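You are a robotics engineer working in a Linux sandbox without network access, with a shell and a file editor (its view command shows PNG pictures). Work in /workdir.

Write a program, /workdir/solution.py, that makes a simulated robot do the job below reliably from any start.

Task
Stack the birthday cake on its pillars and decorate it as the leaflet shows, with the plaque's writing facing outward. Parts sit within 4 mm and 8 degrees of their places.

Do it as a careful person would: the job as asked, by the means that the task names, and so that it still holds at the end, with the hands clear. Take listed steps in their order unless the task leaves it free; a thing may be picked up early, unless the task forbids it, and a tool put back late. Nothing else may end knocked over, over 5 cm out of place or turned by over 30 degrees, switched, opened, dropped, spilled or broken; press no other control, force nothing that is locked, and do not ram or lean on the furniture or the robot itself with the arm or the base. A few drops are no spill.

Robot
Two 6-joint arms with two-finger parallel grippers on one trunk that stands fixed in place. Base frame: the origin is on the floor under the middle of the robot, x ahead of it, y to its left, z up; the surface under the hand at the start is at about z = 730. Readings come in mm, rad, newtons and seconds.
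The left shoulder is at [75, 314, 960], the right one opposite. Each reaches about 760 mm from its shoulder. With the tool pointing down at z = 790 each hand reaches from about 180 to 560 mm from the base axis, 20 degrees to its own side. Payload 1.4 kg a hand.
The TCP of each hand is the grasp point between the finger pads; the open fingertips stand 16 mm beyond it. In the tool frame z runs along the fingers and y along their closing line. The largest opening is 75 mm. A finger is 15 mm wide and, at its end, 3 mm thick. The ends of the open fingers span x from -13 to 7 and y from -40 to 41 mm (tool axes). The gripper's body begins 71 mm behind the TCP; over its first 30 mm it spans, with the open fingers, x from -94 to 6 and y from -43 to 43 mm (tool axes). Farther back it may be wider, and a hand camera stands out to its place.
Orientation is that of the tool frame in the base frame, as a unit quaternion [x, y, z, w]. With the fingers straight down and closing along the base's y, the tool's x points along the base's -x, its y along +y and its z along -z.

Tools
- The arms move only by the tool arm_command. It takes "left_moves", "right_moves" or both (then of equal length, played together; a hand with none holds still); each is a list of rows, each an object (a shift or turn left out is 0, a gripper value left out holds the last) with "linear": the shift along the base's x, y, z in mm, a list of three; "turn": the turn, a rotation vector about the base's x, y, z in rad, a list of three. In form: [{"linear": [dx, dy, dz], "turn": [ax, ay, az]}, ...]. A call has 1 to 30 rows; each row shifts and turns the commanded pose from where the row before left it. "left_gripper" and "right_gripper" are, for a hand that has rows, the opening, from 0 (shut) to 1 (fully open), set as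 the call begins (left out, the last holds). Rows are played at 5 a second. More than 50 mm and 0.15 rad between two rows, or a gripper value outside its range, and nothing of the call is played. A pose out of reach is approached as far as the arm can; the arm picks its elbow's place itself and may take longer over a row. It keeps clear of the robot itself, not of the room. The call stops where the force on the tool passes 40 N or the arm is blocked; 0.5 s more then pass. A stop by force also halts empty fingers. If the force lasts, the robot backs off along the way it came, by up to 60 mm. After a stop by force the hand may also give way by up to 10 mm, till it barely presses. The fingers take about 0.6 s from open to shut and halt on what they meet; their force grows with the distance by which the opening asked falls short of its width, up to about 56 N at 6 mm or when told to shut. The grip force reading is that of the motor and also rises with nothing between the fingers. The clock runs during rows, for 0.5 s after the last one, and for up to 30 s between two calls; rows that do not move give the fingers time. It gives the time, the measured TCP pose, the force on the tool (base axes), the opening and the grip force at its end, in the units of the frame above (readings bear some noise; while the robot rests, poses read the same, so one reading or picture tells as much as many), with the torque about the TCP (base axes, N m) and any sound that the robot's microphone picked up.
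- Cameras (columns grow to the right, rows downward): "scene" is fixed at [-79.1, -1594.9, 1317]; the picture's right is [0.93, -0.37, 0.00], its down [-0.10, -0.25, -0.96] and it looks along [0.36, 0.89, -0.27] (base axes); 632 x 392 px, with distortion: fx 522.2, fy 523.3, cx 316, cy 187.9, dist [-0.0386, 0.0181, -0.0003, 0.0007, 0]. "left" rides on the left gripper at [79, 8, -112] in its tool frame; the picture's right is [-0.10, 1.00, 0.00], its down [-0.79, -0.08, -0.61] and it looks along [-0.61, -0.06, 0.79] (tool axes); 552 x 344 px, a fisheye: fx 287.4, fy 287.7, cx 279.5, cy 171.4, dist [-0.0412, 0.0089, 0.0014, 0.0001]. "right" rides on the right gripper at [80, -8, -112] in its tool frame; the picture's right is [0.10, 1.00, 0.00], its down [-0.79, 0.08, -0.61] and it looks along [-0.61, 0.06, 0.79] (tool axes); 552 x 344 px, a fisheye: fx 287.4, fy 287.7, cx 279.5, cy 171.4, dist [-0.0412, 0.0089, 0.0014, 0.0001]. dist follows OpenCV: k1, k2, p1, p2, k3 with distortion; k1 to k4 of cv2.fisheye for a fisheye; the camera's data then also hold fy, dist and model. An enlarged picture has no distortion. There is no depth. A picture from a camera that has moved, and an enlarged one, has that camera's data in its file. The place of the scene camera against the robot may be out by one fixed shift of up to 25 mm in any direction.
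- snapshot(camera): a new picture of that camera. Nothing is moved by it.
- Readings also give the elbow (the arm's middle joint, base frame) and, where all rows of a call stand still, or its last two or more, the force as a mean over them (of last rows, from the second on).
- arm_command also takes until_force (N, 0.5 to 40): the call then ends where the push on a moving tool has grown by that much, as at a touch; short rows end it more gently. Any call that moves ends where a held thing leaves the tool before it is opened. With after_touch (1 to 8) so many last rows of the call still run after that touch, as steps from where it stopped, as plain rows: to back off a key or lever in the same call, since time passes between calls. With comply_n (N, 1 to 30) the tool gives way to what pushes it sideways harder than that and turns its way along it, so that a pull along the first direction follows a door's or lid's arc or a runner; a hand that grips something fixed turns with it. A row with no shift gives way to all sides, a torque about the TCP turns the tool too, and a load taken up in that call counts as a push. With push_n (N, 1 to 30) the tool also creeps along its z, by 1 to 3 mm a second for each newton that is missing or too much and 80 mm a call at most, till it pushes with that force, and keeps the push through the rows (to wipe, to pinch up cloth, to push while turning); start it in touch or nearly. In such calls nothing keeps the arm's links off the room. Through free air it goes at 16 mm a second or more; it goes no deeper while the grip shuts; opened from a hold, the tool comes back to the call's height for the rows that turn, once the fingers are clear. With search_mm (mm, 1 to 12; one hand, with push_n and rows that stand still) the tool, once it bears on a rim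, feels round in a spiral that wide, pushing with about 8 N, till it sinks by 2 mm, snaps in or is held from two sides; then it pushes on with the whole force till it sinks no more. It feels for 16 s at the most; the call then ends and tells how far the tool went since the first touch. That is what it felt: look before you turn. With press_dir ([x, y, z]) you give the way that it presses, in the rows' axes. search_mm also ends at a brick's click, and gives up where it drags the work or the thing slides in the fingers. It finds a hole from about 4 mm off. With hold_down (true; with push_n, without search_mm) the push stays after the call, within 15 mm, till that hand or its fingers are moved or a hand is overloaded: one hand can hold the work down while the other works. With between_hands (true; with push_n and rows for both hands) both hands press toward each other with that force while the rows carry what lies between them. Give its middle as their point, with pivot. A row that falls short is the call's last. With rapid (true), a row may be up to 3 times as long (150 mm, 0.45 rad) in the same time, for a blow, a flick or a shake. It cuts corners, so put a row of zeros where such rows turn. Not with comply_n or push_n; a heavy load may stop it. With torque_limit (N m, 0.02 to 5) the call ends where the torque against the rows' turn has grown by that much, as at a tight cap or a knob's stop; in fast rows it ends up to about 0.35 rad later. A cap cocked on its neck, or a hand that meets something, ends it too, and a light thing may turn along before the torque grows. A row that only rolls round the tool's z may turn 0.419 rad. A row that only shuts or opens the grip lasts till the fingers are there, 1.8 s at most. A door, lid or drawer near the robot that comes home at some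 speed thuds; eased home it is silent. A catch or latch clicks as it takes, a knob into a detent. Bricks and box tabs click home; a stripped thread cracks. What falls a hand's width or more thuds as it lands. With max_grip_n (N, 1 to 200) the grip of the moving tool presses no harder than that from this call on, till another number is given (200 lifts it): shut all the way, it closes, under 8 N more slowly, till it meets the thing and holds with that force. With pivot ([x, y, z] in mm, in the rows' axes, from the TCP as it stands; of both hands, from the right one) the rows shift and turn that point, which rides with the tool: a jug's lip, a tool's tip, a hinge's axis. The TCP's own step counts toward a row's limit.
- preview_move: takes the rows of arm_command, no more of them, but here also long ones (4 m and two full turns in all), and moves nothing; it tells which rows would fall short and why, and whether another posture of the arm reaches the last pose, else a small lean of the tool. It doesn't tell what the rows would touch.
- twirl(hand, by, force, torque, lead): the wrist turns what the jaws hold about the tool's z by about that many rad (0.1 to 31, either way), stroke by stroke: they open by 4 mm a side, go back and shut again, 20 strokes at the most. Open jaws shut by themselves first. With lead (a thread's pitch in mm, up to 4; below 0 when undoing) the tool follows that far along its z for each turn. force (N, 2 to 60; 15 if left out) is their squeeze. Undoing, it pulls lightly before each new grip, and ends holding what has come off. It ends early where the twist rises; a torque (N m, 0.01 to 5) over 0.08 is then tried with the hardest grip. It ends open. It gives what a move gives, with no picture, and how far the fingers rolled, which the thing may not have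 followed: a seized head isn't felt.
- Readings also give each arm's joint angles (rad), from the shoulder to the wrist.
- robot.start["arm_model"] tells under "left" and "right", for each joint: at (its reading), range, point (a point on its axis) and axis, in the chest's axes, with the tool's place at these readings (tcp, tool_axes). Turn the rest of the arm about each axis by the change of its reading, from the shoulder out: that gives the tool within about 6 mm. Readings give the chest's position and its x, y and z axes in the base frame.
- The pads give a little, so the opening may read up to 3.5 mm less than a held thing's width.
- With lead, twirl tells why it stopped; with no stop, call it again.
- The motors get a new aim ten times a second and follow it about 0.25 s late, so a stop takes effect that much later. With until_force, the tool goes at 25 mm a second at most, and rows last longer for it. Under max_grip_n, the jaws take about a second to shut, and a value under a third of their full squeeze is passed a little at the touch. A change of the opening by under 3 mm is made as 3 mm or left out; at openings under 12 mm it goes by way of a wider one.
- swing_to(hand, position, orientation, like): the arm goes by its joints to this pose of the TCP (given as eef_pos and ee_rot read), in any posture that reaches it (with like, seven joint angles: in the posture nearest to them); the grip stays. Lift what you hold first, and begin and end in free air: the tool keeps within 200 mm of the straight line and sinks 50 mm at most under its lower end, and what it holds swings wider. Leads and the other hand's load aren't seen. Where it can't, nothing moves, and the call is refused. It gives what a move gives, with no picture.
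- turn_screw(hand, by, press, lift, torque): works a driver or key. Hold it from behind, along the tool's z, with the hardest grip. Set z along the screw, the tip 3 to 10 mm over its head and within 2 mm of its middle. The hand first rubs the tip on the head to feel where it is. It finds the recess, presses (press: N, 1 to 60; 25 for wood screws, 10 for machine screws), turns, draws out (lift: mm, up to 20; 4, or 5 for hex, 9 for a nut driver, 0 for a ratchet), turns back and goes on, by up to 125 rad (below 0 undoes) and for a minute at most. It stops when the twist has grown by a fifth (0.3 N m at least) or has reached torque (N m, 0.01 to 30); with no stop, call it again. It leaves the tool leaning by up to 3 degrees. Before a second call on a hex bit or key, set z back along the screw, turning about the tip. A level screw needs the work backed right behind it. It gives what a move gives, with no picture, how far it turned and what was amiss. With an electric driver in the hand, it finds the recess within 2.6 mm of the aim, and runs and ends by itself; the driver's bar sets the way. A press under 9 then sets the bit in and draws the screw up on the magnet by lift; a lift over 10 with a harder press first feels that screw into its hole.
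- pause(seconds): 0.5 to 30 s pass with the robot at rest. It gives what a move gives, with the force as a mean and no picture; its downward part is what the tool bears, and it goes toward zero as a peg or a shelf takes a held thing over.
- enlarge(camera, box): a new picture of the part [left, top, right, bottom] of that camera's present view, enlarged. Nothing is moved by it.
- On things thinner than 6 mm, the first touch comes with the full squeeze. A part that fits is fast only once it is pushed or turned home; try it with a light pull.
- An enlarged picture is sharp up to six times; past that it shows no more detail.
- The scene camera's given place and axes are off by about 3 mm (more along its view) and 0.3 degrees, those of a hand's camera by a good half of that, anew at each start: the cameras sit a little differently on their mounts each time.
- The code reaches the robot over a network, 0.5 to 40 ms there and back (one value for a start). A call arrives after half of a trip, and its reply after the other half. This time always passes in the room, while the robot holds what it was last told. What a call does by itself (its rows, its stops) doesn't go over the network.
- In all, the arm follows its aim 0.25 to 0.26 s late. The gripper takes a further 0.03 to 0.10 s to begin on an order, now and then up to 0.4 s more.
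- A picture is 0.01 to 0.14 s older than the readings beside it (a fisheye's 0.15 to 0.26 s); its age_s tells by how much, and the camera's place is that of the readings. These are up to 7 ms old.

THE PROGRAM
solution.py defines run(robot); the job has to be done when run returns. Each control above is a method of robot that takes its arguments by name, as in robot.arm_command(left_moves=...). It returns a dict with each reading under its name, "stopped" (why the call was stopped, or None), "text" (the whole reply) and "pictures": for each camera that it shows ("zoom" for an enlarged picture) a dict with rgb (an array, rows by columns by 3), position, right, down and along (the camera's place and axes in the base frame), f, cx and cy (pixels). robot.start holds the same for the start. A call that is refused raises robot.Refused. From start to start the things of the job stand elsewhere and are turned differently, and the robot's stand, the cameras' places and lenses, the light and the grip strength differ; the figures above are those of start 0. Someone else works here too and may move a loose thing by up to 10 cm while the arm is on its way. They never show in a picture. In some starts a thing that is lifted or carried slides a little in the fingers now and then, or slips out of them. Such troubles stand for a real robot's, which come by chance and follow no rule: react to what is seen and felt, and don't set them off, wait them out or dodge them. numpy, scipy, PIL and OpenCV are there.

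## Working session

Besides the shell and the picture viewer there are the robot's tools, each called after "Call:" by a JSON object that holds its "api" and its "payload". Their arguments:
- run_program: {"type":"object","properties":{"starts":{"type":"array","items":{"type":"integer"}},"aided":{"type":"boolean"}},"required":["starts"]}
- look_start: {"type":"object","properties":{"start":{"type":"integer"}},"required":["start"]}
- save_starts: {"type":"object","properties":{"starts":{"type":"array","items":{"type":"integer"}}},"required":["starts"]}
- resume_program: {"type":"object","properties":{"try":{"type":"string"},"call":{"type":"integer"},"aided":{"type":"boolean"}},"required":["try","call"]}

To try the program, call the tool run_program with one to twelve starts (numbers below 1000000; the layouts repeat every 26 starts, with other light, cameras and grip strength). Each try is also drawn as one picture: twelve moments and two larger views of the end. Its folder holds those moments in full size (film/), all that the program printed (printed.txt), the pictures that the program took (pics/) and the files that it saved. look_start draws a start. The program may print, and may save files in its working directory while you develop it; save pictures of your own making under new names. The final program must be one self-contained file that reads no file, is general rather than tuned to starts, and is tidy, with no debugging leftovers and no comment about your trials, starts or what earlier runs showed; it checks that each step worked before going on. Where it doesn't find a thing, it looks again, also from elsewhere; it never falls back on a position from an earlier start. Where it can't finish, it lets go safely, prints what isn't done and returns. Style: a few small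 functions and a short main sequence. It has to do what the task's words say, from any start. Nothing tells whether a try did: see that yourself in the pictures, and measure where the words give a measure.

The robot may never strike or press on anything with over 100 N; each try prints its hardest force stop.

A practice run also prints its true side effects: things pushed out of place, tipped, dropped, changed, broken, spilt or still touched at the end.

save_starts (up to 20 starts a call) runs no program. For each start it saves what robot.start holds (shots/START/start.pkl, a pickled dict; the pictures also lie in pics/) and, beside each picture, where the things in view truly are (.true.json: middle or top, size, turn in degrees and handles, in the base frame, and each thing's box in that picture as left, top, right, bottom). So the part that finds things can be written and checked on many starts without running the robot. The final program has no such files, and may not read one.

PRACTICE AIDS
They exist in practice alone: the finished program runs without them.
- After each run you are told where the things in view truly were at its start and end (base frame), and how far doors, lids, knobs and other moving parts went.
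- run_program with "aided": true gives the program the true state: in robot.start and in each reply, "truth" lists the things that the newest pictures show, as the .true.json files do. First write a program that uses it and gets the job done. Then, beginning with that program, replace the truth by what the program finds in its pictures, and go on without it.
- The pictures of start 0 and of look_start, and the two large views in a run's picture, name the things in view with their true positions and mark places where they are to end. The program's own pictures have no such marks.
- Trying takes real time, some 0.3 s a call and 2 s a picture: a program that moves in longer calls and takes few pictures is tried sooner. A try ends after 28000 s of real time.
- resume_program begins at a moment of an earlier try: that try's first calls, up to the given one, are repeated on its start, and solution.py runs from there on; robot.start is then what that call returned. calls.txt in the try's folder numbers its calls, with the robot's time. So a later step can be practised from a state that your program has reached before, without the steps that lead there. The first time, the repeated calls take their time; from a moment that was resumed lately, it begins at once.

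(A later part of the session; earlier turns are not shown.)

```bash
cd /workdir; ls; ls tools src; wc -l src/*
```

```text
build.sh
pics
runs
shots
solution.py
src
start0
tools
view
src:
1_base.py
2_arm.py
3_vision.py
4_models.py
5_world.py
6_parts.py
old

tools:
ba.py
base.py
dev.py
errm.py
hy.py
kin.py
last.sh
log.py
mont.py
off.py
offb.py
plot.py
raw.py
replay.py
shape.py
t_cake.py
tab.py
vis.py
    168 src/1_base.py
    210 src/2_arm.py
    202 src/3_vision.py
     79 src/4_models.py
    134 src/5_world.py
    145 src/6_parts.py
      0 src/old
    938 total
```

```bash
cd /workdir; cat src/1_base.py src/2_arm.py
```

```text
import collections
import contextlib
import itertools

import cv2
import numpy as np
from scipy import ndimage
from scipy.spatial import ConvexHull
from scipy.spatial.transform import Rotation

UP = np.array([0.0, 0.0, 1.0])
inv, norm = np.linalg.inv, np.linalg.norm


class Trouble(Exception):
    """A step did not work."""


# ---------------------------------------------------------------- geometry

def rot(vector):
    return cv2.Rodrigues(np.asarray(vector, float))[0]


def rotvec(R):
    return Rotation.from_matrix(R).as_rotvec()


def frame(p=(0, 0, 0), R=np.eye(3)):
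    T = np.eye(4)
    T[:3, :3], T[:3, 3] = R, p
    return T


def apply(T, X):
    return np.asarray(X, float) @ T[:3, :3].T + T[:3, 3]


def polar(radius, degrees, z=0.0):
    return np.array([radius * np.cos(np.radians(degrees)), radius * np.sin(np.radians(degrees)), z])


def pointing(azimuth, pitch, roll=0.0):
    """Tool axes: fingers pitched up from straight down toward the azimuth (degrees)."""
    return Rotation.from_euler("ZYZ", [azimuth, 180 - pitch, roll], degrees=True).as_matrix()


def raised(T, height):
    return frame(UP * height) @ T


def between(A, B, s):
    return frame(A[:3, 3] + s * (B[:3, 3] - A[:3, 3]), rot(s * rotvec(B[:3, :3] @ A[:3, :3].T)) @ A[:3, :3])


def difference(A, B):
    """Shift and turn that take pose B to pose A."""
    return np.r_[A[:3, 3] - B[:3, 3], rotvec(A[:3, :3] @ B[:3, :3].T)]


class Belief:
    """Kalman state shared by the arms' joint errors and the poses of all things."""

    def __init__(self):
        self.x, self.P = np.zeros(0), np.zeros((0, 0))

    def add(self, sigma):
        index = len(self.x) + np.arange(len(sigma))
        self.x, self.P = np.pad(self.x, (0, len(sigma))), np.pad(self.P, (0, len(sigma)))
        self.reset(index, sigma)
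        return index

    def reset(self, index, sigma):
        self.x[index], self.P[index], self.P[:, index] = 0, 0, 0
        self.loosen(index, sigma)

    def loosen(self, index, sigma, keep=np.ones(6)):
        self.x[index] *= keep
        self.P[index] *= keep[:, None]
        self.P[:, index] *= keep
        self.P[index, index] += np.square(sigma)

    def save(self):
        return self.x.copy(), self.P.copy()

    def restore(self, state):
        self.x, self.P = state[0].copy(), state[1].copy()

    def update(self, prior, H, residual, weight):
        """One pass of an iterated update; `prior` is the state before the first pass."""
        x, P = prior
        self.P = np.linalg.solve(np.eye(len(x)) + P @ (H.T * weight) @ H, P)
        self.x = x + self.P @ (H.T @ (weight * (residual + H @ (self.x - x))))


class Solid:
    """A convex piece of a thing. Its colour tells its outline in a picture, true to `sigma` mm."""

    def __init__(self, points, colour=None, sigma=0.3):
        self.points, self.colour, self.sigma = np.asarray(points, float), colour, sigma
        self.centre = self.points.mean(0)
        self.radius = norm(self.points - self.centre, axis=1).max()
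        self.planes = None
        if np.ptp(self.points, axis=0).min() > 0:
            self.planes = np.unique(ConvexHull(self.points).equations.round(4), axis=0)

    def distance(self, X):
        return (X @ self.planes[:, :3].T + self.planes[:, 3]).max(-1)

    def hides(self, eye, X, margin):
        """Which sight lines from the eye to the points X pass through this solid?"""
        length = norm(X - eye, axis=1)
        start = self.planes[:, :3] @ eye + self.planes[:, 3] - margin
        slope = (X - eye) @ self.planes[:, :3].T / length[:, None] + 1e-12
        enter = np.where(slope < 0, -start / slope, 0).max(1)
        leave = np.where(slope > 0, -start / slope, np.inf).min(1)
        return (enter < leave) & (leave > 0) & (enter < length - 4 * margin)


def lathe(profile, centre=(0, 0, 0)):
    """Points of a round body from (height, radius) pairs."""
    angles = np.linspace(0, 360, 20 + int(max(r for _, r in profile) / 2), endpoint=False)
    rings = [ring for a, b in zip(profile, profile[1:]) for ring in np.linspace(a, b, int(abs(a[0] - b[0]) / 20) + 2)[1:]]
    return np.array([polar(r, a, z) + centre for z, r in profile[:1] + rings for a in angles])


def box(x, y, z):
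    return np.array(list(itertools.product(x, y, z)), float)


def wire(*corners):
    """Points along the edges of the convex body with these corners."""
    corners = np.concatenate(corners)
    edges = {pair for face in ConvexHull(corners).simplices for pair in itertools.combinations(sorted(face), 2)}
    return np.concatenate([np.linspace(corners[a], corners[b], int(norm(corners[a] - corners[b]) / 12) + 2) for a, b in edges])


class Thing:
    """A rigid body whose pose on its parent (a thing, an arm or the room) is part of the belief.

    Its marks (point, colour, radius) are the spots by which it is found in a picture.
    """

    def __init__(self, belief, name, solids=(), marks=()):
        self.belief, self.name, self.solids, self.marks = belief, name, list(solids), list(marks)
        self.index = belief.add([0] * 6)
        self.parent, self.base = None, np.eye(4)

    def put(self, parent, base, sigma):
        self.parent, self.base = parent, base
        self.belief.reset(self.index, sigma)
        return self

    def local(self):
        x = self.belief.x[self.index]
        return self.base @ frame(x[:3], rot(x[3:]))

    def pose(self):
        return self.parent.pose() @ self.local() if self.parent else self.local()

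    def twists(self):
        """How each state moves the body: velocity at the base origin above, spin below."""
        J = self.parent.twists() if self.parent else np.zeros((6, len(self.belief.x)))
        T = self.pose()
        axes = (T @ inv(self.local()) @ self.base)[:3, :3]
        J[:3, self.index[:3]], J[3:, self.index[3:]] = axes, axes
        J[:3, self.index[3:]] = np.cross(T[:3, 3], axes.T).T
        return J


# ---------------------------------------------------------------- arms

def finger(side):
    tip, knee = box([-9, 4], [0, 3], [16.5]), box([-35], [0, 14], [-25])
    pieces = wire(tip, knee, box([-35, 7], [0, 27], [-55])), wire(knee, box([-94, 7], [0, 27], [-55, -71]))
    return [Solid(piece * [1, side, 1]) for piece in pieces]


def palm():
    return [Solid(wire(box([-94, 6], [-45, 45], [-60, -101]))), Solid(lathe([(-101, 36), (-205, 38)], (-44, 0, 0)))]


def camera_on_stalk():
    return [Solid(wire(box([-10], [-10, 10], [-122, -145]), box([72, 108], [-25, 25], [-113, -147])))]


class Arm:
    """One arm. Its poses are true ones: the readings plus the joint errors that the pictures show."""

    OFFSET = np.array([14, 55, 55, 55, 35, 40]) / 1000
    STIFFNESS = np.array([80, 80, 80, 10, 10, 10]) * 1000
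    DRIFT = np.array([4, 4, 5, 7, 7, 8]) / 1000
    NOISE = np.array([1.5, 3.5, 6, 3.5, 3, 3]) / 1000
    USED = [0, 1, 3, 4, 5, 6]

    def __init__(self, robot, side, belief):
        self.robot, self.side, self.belief = robot, side, belief
        model, chest = robot.start["arm_model"][side], np.array(robot.start["chest position"])
        self.zero, self.range, self.points, self.axes = (np.array(model[key])[self.USED]
                                                         for key in ("at", "range", "point", "axis"))
        self.points, self.axes = self.points + chest, self.axes / norm(self.axes, axis=1)[:, None]
        self.rest = frame(model["tcp"] + chest, Rotation.from_matrix(np.array(model["tool_axes"]).T).as_matrix())
        self.offset, self.drift = belief.add(self.OFFSET), belief.add(self.DRIFT)
        H = np.zeros((3, len(belief.x)))
        H[:, self.offset] = self.jacobian(self.zero)[:3]
        belief.update(belief.save(), H, np.zeros(3), np.full(3, 1 / 5 ** 2))  # the fingertips are read to a few mm
        self.camera = Thing(belief, "camera", camera_on_stalk()).put(self, np.eye(4), [1.2] * 3 + [0.002] * 3)
        self.body = [Thing(belief, "hand", solids).put(self, np.eye(4), [0] * 6)
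                     for solids in (finger(1), finger(-1), palm())]
        self.sag, self.play = np.zeros(6), np.array([9, 25, 17, 17, 14, 16]) / 1000
        self.q = self.zero
        self.read(robot.start)
        self.synchronise()

    def chain(self, q):
        R, t, points, axes = np.eye(3), np.zeros(3), [], []
        for point, axis, angle in zip(self.points, self.axes, q - self.zero):
            points.append(R @ point + t)
            axes.append(R @ axis)
            turn = rot(axis * angle)
            t, R = t + R @ (point - turn @ point), R @ turn
        return frame(t, R) @ self.rest, np.array(points), np.array(axes)

    def fk(self, q):
        return self.chain(q)[0]

    def jacobian(self, q, at=None):
        T, points, axes = self.chain(q)
        return np.r_[np.cross(axes, (T[:3, 3] if at is None else at) - points).T, axes.T]

    def error(self):
        return self.belief.x[self.offset] + self.belief.x[self.drift]

    def pose(self):
        return self.fk(self.q + self.error())

    def twists(self):
        J = np.zeros((6, len(self.belief.x)))
        J[:, self.offset] = J[:, self.drift] = self.jacobian(self.q + self.error(), np.zeros(3))
        return J

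    def joints(self, T, seed=None):
        """The joint readings that put the tool at T, or None if it is out of reach."""
        weight, error = np.array([1, 1, 1, 200, 200, 200]), self.error()
        q = self.q if seed is None else seed
        for _ in range(25):
            miss = weight * difference(T, self.fk(q + error))
            if norm(miss) < 0.05:
                return q if np.all((q > self.range[:, 0] + 0.06) & (q < self.range[:, 1] - 0.06)) and q[2] < 2.7 else None
            J = weight[:, None] * self.jacobian(q + error)
            step = np.linalg.solve(J.T @ J + 10 * np.eye(6), J.T @ miss)
            q = q + step * min(1, 0.4 / np.abs(step).max())
            q[2] = max(q[2], 0.45)
        return None

    def posture(self, T):
        """The joint readings for T, wherever the arm is now."""
        tilt = np.arccos(-T[2, 2])
        roll = np.arctan2(T[2, 1], -T[2, 0]) if tilt > 1.2 else 0
        return self.joints(T, np.array([np.radians(self.azimuth(T[:3, 3])), 0.6 + tilt / 4, 1.3, 1.2 - 1.4 * tilt, 1.57, -roll]))

    def read(self, reply):
        get = lambda key: np.array(reply[f"{self.side}_{key}"])
        q, weight = get("joint angles")[self.USED], np.array([4, 4, 4, 700, 700, 700])
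        miss = difference(frame(get("eef_pos"), Rotation.from_quat(get("ee_rot")).as_matrix()), self.fk(q))
        J = weight[:, None] * self.jacobian(q)
        q = q + np.linalg.solve(J.T @ J + 1e6 * np.eye(6), J.T @ (weight * miss))
        keep = np.exp(-np.abs(q - self.q) / 0.2)
        self.belief.loosen(self.drift, self.DRIFT * np.sqrt(1 - keep ** 2), keep)
        self.q, self.width, self.force = q, float(get("gripper_width")), get("wrist_force")
        self.body[0].base, self.body[1].base = frame([0, self.width / 2, 0]), frame([0, -self.width / 2, 0])

    def azimuth(self, point):
        """The direction from this arm's base to the point, in degrees."""
        return np.degrees(np.arctan2(*(point[:2] - self.points[0, :2])[::-1]))

    def synchronise(self):
        """Make the commanded pose the present one."""
        self.command, T = self.q, self.fk(self.q)
        with contextlib.suppress(self.robot.Refused):
            self.read(self.robot.swing_to(hand=self.side, position=T[:3, 3].tolist(),
                                          orientation=Rotation.from_matrix(T[:3, :3]).as_quat().tolist()))

    def send(self, commands, **options):
        rows, last = [], self.fk(self.command)
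        for T in map(self.fk, commands):
            step, last = difference(T, last), T
            n = int(max(norm(step[:3]) / 49, norm(step[3:]) / 0.145)) + 1
            rows += [{"linear": (step[:3] / n).tolist(), "turn": (step[3:] / n).tolist()}] * n
        self.command = commands[-1]
        for start in range(0, len(rows), 30):
            reply = self.robot.arm_command(**{f"{self.side}_moves": rows[start:start + 30]}, **options)
            self.read(reply)
            if reply["stopped"] or "out of reach" in reply["text"]:
                self.synchronise()
                raise Trouble(f"the {self.side} arm was stopped ({reply['stopped'] or 'out of reach'})")

    def follow(self, path, learn=True):
        """Lead the joints through a path, each one ahead by its friction's dead band, which is learnt."""
        commands, last, lag, start = [], self.q, self.command - self.q, self.q
        for q in path:
            way = np.sign(q - last) * (np.abs(q - last) > 3e-4)
            wanted = self.sag + way * self.play
            new = np.where(way * (wanted - lag) > 0, wanted, lag)
            if np.abs(new - lag).max() > 0.01:
                commands.append(last + lag + 0.8 * (new - lag))
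            commands.append(q + new)
            last, lag = q, new
        self.send(commands + commands[-1:] * 2)
        if learn:
            surprise = np.clip(self.command - self.q - self.sag - way * self.play, -0.012, 0.012)
            pulled = (way * (self.q - start) > 0.002) | (way * surprise > 0)
            self.sag = self.sag + 0.2 * surprise * pulled
            self.play = self.play + 0.12 * way * surprise * pulled

    def line(self, poses, step, q=None):
        """Joint readings along straight lines through the poses, or None if that is out of reach."""
        q = self.q if q is None else q
        path, T = [], self.fk(q + self.error())
        for goal in poses:
            gap = difference(goal, T)
            n = int(max(norm(gap[:3]) / step, norm(gap[3:]) / 0.12)) + 1
            for s in np.arange(1, n + 1) / n:
                q = self.joints(between(T, goal, s), q)
                if q is None:
                    return None
                path.append(q)
            T = goal
        return path

    def move(self, *poses, step=35.0, learn=True):
        path = self.line(poses, step)
        if path is None:
            raise Trouble(f"the {self.side} arm cannot reach")
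        if len(path) > 1:
            path.insert(-1, 0.25 * path[-2] + 0.75 * path[-1])
        self.follow(path, learn)

    def nudge(self, goal, point, weight=(1, 1, 0.5, 40, 40, 15), learn=True):
        """One fine step toward the goal, by those joints that gain more than their scatter costs.

        `point` (tool frame) is the spot that counts. Returns False if no step would help.
        """
        T = self.pose()
        miss = weight * difference(goal @ frame(point), T @ frame(point))
        J = np.array(weight)[:, None] * self.jacobian(self.q + self.error(), apply(T, point))
        side, best = np.sign(self.command - self.q - self.sag), (miss @ miss, np.zeros(6))
        for used in itertools.product([0, 1], repeat=6):
            step = np.linalg.solve((J * used).T @ (J * used) + 60 * np.eye(6), (J * used).T @ miss)
            scatter = used * self.NOISE * np.where(step * side < 0, 1.2, 0.8) * norm(J, axis=0)
            cost = norm(J @ step - miss) ** 2 + scatter @ scatter
            if cost < best[0] - 1e-6:
                best = cost, step
        if best[1].any():
            n = int(norm(miss[:3]) / 3) + 1
            self.follow([self.q + best[1] * k / n for k in range(1, n + 1)], learn)
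        return best[1].any()

    def settle(self, goal, point=(0, 0, 0), tries=4, **options):
        for _ in range(tries):
            if not self.nudge(goal, point, **options):
                return

    def load(self, point):
        """The force with which the tool pushes at that point of it, told by how far the joints trail."""
        J = self.jacobian(self.q + self.error(), apply(self.pose(), point))[:3]
        return np.linalg.lstsq((J / self.STIFFNESS / self.play).T, (self.command - self.q - self.sag) / self.play)[0]

    def strain(self, goal, point, force):
        """Aim at the goal with the joints led so far ahead that the tool exerts the force there."""
        q = self.joints(goal)
        if q is None:
            raise Trouble(f"the {self.side} arm cannot reach")
        J = self.jacobian(q + self.error(), apply(goal, point))[:3]
        self.send(np.linspace(self.command, q + self.sag + J.T @ force / self.STIFFNESS, 5)[1:])

    def grip(self, width, force=200):
        self.send([self.command] * 4, **{f"{self.side}_gripper": min(width / 75, 1.0)}, max_grip_n=force)
```

```bash
cd /workdir; cat src/3_vision.py src/4_models.py
```

```text
# ---------------------------------------------------------------- vision

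# Weights on log red, green and blue that make a colour stand out, and the contrast to expect of it.
COLOURS = {"pink": ((1, -2, 1), 0.8), "yellow": ((0, 1, -1), 0.7), "blue": ((-1, 0, 1), 0.8),
           "white": ((-1.075, -0.06, 0.985), 0.2), "dark": ((-0.5, -0.4, -0.1), 0.4), "light": ((0.5, 0.4, 0.1), 0.25)}


class View:
    """A picture from a hand camera, whole or enlarged round a point; valid while that arm rests."""

    def __init__(self, arm, point=None, half=None):
        self.arm = arm
        arm.belief.loosen(arm.drift, [0.0008] * 6)
        if point is None:
            self.take(arm.robot.snapshot(camera=arm.side)["pictures"][arm.side])
        else:
            self.take(arm.robot.start["pictures"][arm.side], arm.zero)
            size = np.clip(half * self.f[0] / norm(point - self.pose()[:3, 3]), 35, 150)
            centre = np.clip(self.project(point), size, np.array(self.log.shape[1::-1]) - size)
            corners = [int(v) for v in (*(centre - size), *(centre + size))]
            self.take(arm.robot.enlarge(camera=arm.side, box=corners)["pictures"]["zoom"])

    def take(self, picture, q=None):
        self.log = np.log(cv2.GaussianBlur(picture["rgb"].astype(np.float32), (0, 0), 0.8) + 8)
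        self.f = np.array([picture["f"], picture.get("fy", picture["f"])])
        self.c, self.dist = np.array([picture["cx"], picture["cy"]]), picture.get("dist")
        axes = Rotation.from_matrix(np.array([picture[k] for k in ("right", "down", "along")]).T).as_matrix()
        self.on_tool = inv(self.arm.fk(self.arm.q if q is None else q)) @ frame(picture["position"], axes)

    def pose(self):
        return self.arm.camera.pose() @ self.on_tool

    def project(self, X, pose=None):
        X = apply(inv(self.pose() if pose is None else pose), X)
        if self.dist is None:
            return X[..., :2] / np.maximum(X[..., 2:], 1) * self.f + self.c
        r = norm(X[..., :2], axis=-1, keepdims=True) + 1e-9
        angle = np.arctan2(r, X[..., 2:])
        return X[..., :2] / r * angle * np.polyval([*self.dist[::-1], 1], angle ** 2) * self.f + self.c

    def channel(self, colour):
        weights, contrast = COLOURS[colour]
        return self.log @ np.float32(weights) / contrast

    def inside(self, uv):
        framed = np.all((uv > 3) & (uv < np.array(self.log.shape[1::-1]) - 4), -1)
        return framed if self.dist is None else framed & (norm(uv - self.c, axis=-1) < 285)

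    def spots(self, colour, radius):
        """How much each pixel looks like the middle of a spot of that colour and size."""
        image = cv2.GaussianBlur(self.channel(colour), (0, 0), 0.35 * radius)
        ring = [cv2.warpAffine(image, np.c_[np.eye(2), polar(1.8 * radius + 1, angle)[:2]], image.shape[::-1],
                               borderMode=cv2.BORDER_REPLICATE) for angle in range(0, 360, 30)]
        spots = image - np.sort(ring, axis=0)[-3 if colour == "dark" else -5]
        for thing in self.arm.body[:2]:
            for solid in thing.solids:
                uv = self.project(apply(thing.pose(), solid.points))
                cv2.fillConvexPoly(spots, cv2.convexHull(np.int32(np.clip(uv, -9999, 9999))), 0)
        return spots


def hidden(eye, X, things, owners=None, margin=1.0):
    """Which of the points X do the things hide from the eye? No point is hidden by its owner."""
    result = np.zeros(len(X), bool)
    rays = (X - eye) / norm(X - eye, axis=1)[:, None]
    for thing in things:
        back = inv(thing.pose())
        for solid in (s for s in thing.solids if s.planes is not None):
            near = norm(np.cross(rays, apply(thing.pose(), solid.centre) - eye), axis=1) < solid.radius + margin
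            if owners is not None:
                near &= owners != id(solid) + id(thing)
            if near.any():
                result[near] |= solid.hides(apply(back, eye), apply(back, X[near]), margin)
    return result


def outlines(view, things, obstacles):
    """Points on the visible outlines of the things: (thing, solid, local points, normals in the picture)."""
    found, pose = [], view.pose()
    for thing in things:
        T = thing.pose()
        for solid in (s for s in thing.solids if s.colour):
            uv = view.project(apply(T, solid.points), pose)
            if not view.inside(uv).any() or apply(inv(pose) @ T, solid.points)[:, 2].min() < 10:
                continue
            hull = cv2.convexHull(np.float32(uv), returnPoints=False).ravel()
            sides = np.roll(uv[hull], -1, 0) - uv[hull]
            ends = np.r_[0, np.cumsum(norm(sides, axis=1) + 1e-9)]
            along = np.linspace(0, ends[-1], int(np.clip(ends[-1] / 5, 10, 70)), endpoint=False)
            k = np.searchsorted(ends, along, "right") - 1
            share = ((along - ends[k]) / np.diff(ends)[k])[:, None]
            points = (1 - share) * solid.points[hull[k]] + share * solid.points[np.roll(hull, -1)[k]]
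            normals = sides[k] @ [[0, -1], [1, 0]] / np.diff(ends)[k, None]
            found.append((thing, solid, points, normals))
    if not found:
        return []
    X = np.concatenate([apply(thing.pose(), points) for thing, _, points, _ in found])
    owners = np.concatenate([[id(solid) + id(thing)] * len(points) for thing, solid, points, _ in found])
    seen = view.inside(view.project(X)) & ~hidden(pose[:3, 3], X, obstacles, owners)
    seen = np.split(seen, np.cumsum([len(item[2]) for item in found]))
    return [(t, s, p[keep], n[keep]) for (t, s, p, n), keep in zip(found, seen) if keep.sum() > 2]


def sensitivity(view, thing, X, normals):
    """How the states move the points' pixels along the normals; also their pixels and pixels per mm."""
    pose = view.pose()
    uv, *moved = view.project(X + np.r_[np.zeros((1, 3)), np.eye(3)][:, None] * 0.01, pose)
    g = ((moved - uv) * normals).sum(-1).T / 0.01
    return np.c_[g, np.cross(X, g)] @ (thing.twists() - view.arm.camera.twists()), uv, norm(g, axis=1)


def find_edges(image, uv, normals, reach, span):
    """Along each normal, the offset at which the image falls most, and by how much it falls."""
    steps = np.linspace(-1, 1, 31)
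    offsets = steps * reach[:, None]
    before, after = (ndimage.map_coordinates(
        image, (uv[:, None] + (offsets + side * span[:, None])[..., None] * normals[:, None]).transpose(2, 0, 1)[::-1],
        order=1, mode="nearest") for side in (-1, 1))
    fall, rows = before - after, np.arange(len(uv))
    peaks = (fall[:, 1:-1] >= fall[:, :-2]) & (fall[:, 1:-1] >= fall[:, 2:])
    k = (np.clip(fall[:, 1:-1], 0, 0.8) * peaks * (1 - 0.7 * steps[1:-1] ** 2)).argmax(1) + 1
    a, b, c = fall[rows, k - 1], fall[rows, k], fall[rows, k + 1]
    fine = np.clip(0.5 * (a - c) / np.minimum(a - 2 * b + c, -1e-6), -0.5, 0.5)
    return offsets[rows, k] + fine * reach / 15, b * peaks[rows, k - 1]


def track(view, things, obstacles, prior, widest=7.0):
    """Fit the belief to the outlines in a picture. Returns the share of each thing's outline that fits."""
    belief = view.arm.belief
    P, images = belief.P, {colour: view.channel(colour) for colour in COLOURS}
    for number, narrowing in enumerate([1, 0.7, 0.45, 0.3, 0.15, 0, 0]):
        if number % 2 == 0:
            samples = outlines(view, things, obstacles)
        rows, fits = [], {}
        for thing, solid, points, normals in samples:
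            H, uv, scale = sensitivity(view, thing, apply(thing.pose(), points), normals)
            sigma = np.hypot(solid.sigma * scale, 0.3)
            doubt = np.minimum(3 * np.sqrt(np.abs((H @ P * H).sum(1))), widest * scale)
            reach = narrowing * doubt + 3 * sigma + 1
            offset, fall = find_edges(images[solid.colour], uv, normals, reach, np.maximum(1.2, reach / 12))
            trust = np.clip(4 * fall - 0.5, 0, 1) / (1 + (2.5 * offset / reach) ** 2) ** (1 + (narrowing < 0.4))
            rows.append((H, offset, trust / sigma ** 2 * min(1, 8 / len(uv))))
            fits.setdefault(thing, []).extend((fall > 0.2) & (np.abs(offset) < 2 * sigma + 0.3))
        if rows:
            belief.update(prior, *(np.concatenate(column) for column in zip(*rows)))
    return {thing: np.mean(fit) for thing, fit in fits.items() if len(fit) > 12}


def landmarks(view, group):
    """The group's marks in a picture: (thing, its point, map of likely middles, pixels per mm)."""
    found, maps = [], {}
    for thing in group:
        for point, colour, radius in thing.marks:
            scale = view.f[0] / norm(apply(thing.pose(), point) - view.pose()[:3, 3])
            key = colour, 1.25 ** round(np.log(np.clip(radius * scale, 2, 50)) / np.log(1.25))
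            if key not in maps:
                maps[key] = view.spots(*key)
            found.append((thing, point, maps[key], scale))
    return found


def search(view, marks, middle, span, swing):
    """Try the marks at all shifts and turns about the middle; yields the likeliest motions."""
    grid = np.arange(-span, span + 1, 5.0)
    shifts, turns = box(grid, grid, [0]), [rot(UP * angle) for angle in np.arange(-swing, swing + 0.01, 0.07)]
    score = 0
    for thing, point, spots, scale in marks:
        spots = ndimage.maximum_filter(np.clip(spots, 0, 0.5), int(8 * scale) | 1)
        spots = cv2.GaussianBlur(spots, (0, 0), 2.5 * scale)
        X = middle + np.array([R @ (apply(thing.pose(), point) - middle) for R in turns])
        uv = view.project(X[:, None] + shifts)
        score += view.inside(uv) * ndimage.map_coordinates(spots, uv.transpose(2, 0, 1)[::-1], order=1)
    for _ in range(5):
        turn, shift = np.unravel_index(score.argmax(), score.shape)
        yield frame(middle + shifts[shift], turns[turn]) @ frame(-middle)
        score[max(turn - 3, 0):turn + 4, norm(shifts - shifts[shift], axis=1) < 15] = 0


def align(view, marks, prior, motion):
    """Fit the belief coarsely to the marks, first seeking them where the motion takes them.

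    Returns the share of the marks that were met.
    """
    for reach in (10, 8, 5, 4):
        met = []
        for thing, point, spots, scale in marks:
            guess, size = view.project(apply(motion @ thing.pose(), point)), int(reach * scale) + 2
            if view.inside(guess):
                patch = cv2.getRectSubPix(spots, (2 * size + 1,) * 2, guess)
                offset = np.array(np.unravel_index(patch.argmax(), patch.shape))[::-1] - size
                if patch.max() > 0.1 and norm(offset) < size - 0.5:
                    met.append((thing, point, guess + offset, 1 / (0.5 + 4 * scale ** 2 + 0.1 * offset @ offset)))
        for _ in range(3 if met else 0):
            rows = []
            for thing, point, spot, weight in met:
                H, uv, _ = sensitivity(view, thing, apply(thing.pose(), [point, point]), np.eye(2))
                rows.append((H, spot - uv[0], np.full(2, weight)))
            view.arm.belief.update(prior, *(np.concatenate(column) for column in zip(*rows)))
        motion = np.eye(4)
    return len(met) / len(marks)


# ---------------------------------------------------------------- the things
# A tier's frame lies in the middle of its top; a part's frame is where it meets the surface that it stands in.

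TABLE = 730.0
PILLAR_SEATS = [polar(50, angle) for angle in (0, 120, -120)]
ROSE_SEATS = {"pink": [polar(94, angle) for angle in (-60, 60, -140, 140)],
              "yellow": [polar(94, angle) for angle in (-20, 20, -100, 100)]}
PLAQUE_SEAT = polar(92, 180)
CANDLE_SEATS = [polar(42, angle) for angle in (-60, 0, -120, 60, 180, 120)]
TRAY = (["pink rose", "yellow rose"] * 2 + ["yellow rose", "pink rose", "yellow rose", "pink rose", "crown"]
        + ["candle"] * 6)
LOST, NUDGED, SEATED = [70, 70, 0.4, 0, 0, 0.3], [1, 1, 0, 0, 0, 0.006], [0.3, 0.3, 0.2, 0.008, 0.008, 0.01]
PILLAR_HEIGHT, PLATE_TOP, PLATE_BOTTOM = 63.0, -55.5, -59.0


def holes(seats, bore, rim):
    """Outlines and marks of chamfered holes in the icing."""
    return ([Solid(lathe([(z, radius)], seat), colour, 0.25) for seat in seats
             for z, radius, colour in ((0, rim, "white"), (-1, bore, "dark"))], [(seat, "dark", rim - 0.5) for seat in seats])


def large_tier():
    roses, pillars = holes(ROSE_SEATS["pink"] + ROSE_SEATS["yellow"], 3.5, 4.7), holes(PILLAR_SEATS, 5.4, 6.5)
    body = [Solid(lathe([(0, 111), (-2, 116), (-7, 118), (-55, 118)]), "white", 1.0),
            Solid(lathe([(-55, 119), (-78, 123)])), Solid(lathe([(-78, 140), (-90, 140)])),
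            Solid(box([-3.5, 3.5], [-20.75, 20.75], [0]) + PLAQUE_SEAT, "dark", 0.25)]
    return body + roses[0] + pillars[0], roses[1] + pillars[1]


def small_tier():
    candles, centre = holes(CANDLE_SEATS, 2.8, 4.0), holes([np.zeros(3)], 3.5, 4.7)
    body = [Solid(lathe([(0, 56.6), (-2, 61), (-6, 62.6), (-35, 62.6)]), "white", 1.0),
            Solid(lathe([(-35, 63), (-51, 63)]), "pink", 0.6), Solid(lathe([(-51, 67), (PLATE_TOP, 67)])), Solid(lathe([(PLATE_TOP, 84), (PLATE_BOTTOM, 84)]), "white", 0.5),
            *(Solid(lathe([(-74, 3), (-71, 6), (PLATE_BOTTOM, 6)], seat), "white") for seat in PILLAR_SEATS)]
    return body + candles[0] + centre[0], candles[1] + centre[1]


def pin(length, radius):
    return Solid(lathe([(-length, 0.4 * radius), (0.8 * radius - length, radius), (0, radius)]), "white", 0.25)


def pillar():
    profiles = [(0, 12.5), (4, 12.5), (5, 11.5)], [(5, 10.5), (47, 10.5)], [(47, 12.5), (61.5, 12.5), (63, 11)]
    socket = Solid(lathe([(PILLAR_HEIGHT, 7)]), "dark")
    return ([pin(42, 5), *(Solid(lathe(profile), "white") for profile in profiles), socket],
            [(UP * PILLAR_HEIGHT, "dark", 5.5), (UP * 58, "white", 13), (UP * 5, "white", 13)])


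def plaque():
    corners = [np.r_[x, (polar(6, angle)[:2] + [20, 11]) * [sy, sz] + [0, 17]]
               for x in (-2.5, 2.5) for sy in (-1, 1) for sz in (-1, 1) for angle in range(0, 91, 30)]
    return [Solid(box([-2.5, 2.5], [-19.5, 19.5], [-12, 0]), "dark"), Solid(corners, "dark")], []


def rose(colour):
    head = lathe([(0, 8), (3, 13), (9, 16.5), (16, 16.5), (21, 9)])
    return [pin(23, 3), Solid(head, colour, 0.9), Solid(lathe([(21.5, 3.2)]), "light", 0.2)], [(UP * 12, colour, 14)]


def crown():
    return ([pin(23, 3), Solid(lathe([(0, 14), (22, 14)]), "yellow"), Solid(lathe([(22, 14), (32, 15.5)]))],
            [(UP * 14, "yellow", 14)])


def candle():
    return ([pin(19, 2.3), Solid(lathe([(0, 7.5), (9, 7.5)]), "blue"), Solid(lathe([(9, 4), (50, 4), (55, 0.8)]), "blue"),
             Solid(lathe([(55, 0.6), (60, 0.6)]))], [(UP * 5, "blue", 6)])


# How each part is held: grip height, opening, width between the pads, squeeze, length of its pin, hand pitches.
Hold = collections.namedtuple("Hold", "height opening width force pin pitches")
HOLDS = {"pillar": Hold(47, 45, 24.2, 25, 42, (25, 30, 20, 35, 40, 45, 50, 55)),
         "plaque": Hold(26, 72, 50.4, 15, 12, (25, 20, 30, 35, 40, 45)),
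         "pink rose": Hold(17, 48, 30, 15, 23, (25, 20, 30, 15, 35)),
         "yellow rose": Hold(17, 48, 30, 15, 23, (25, 20, 30, 15, 35)),
         "crown": Hold(19, 46, 27.8, 15, 23, (30, 35, 25, 40, 45, 20)),
         "candle": Hold(30, 24, 6.4, 25, 19, (30, 35, 25, 40, 45, 20))}
```

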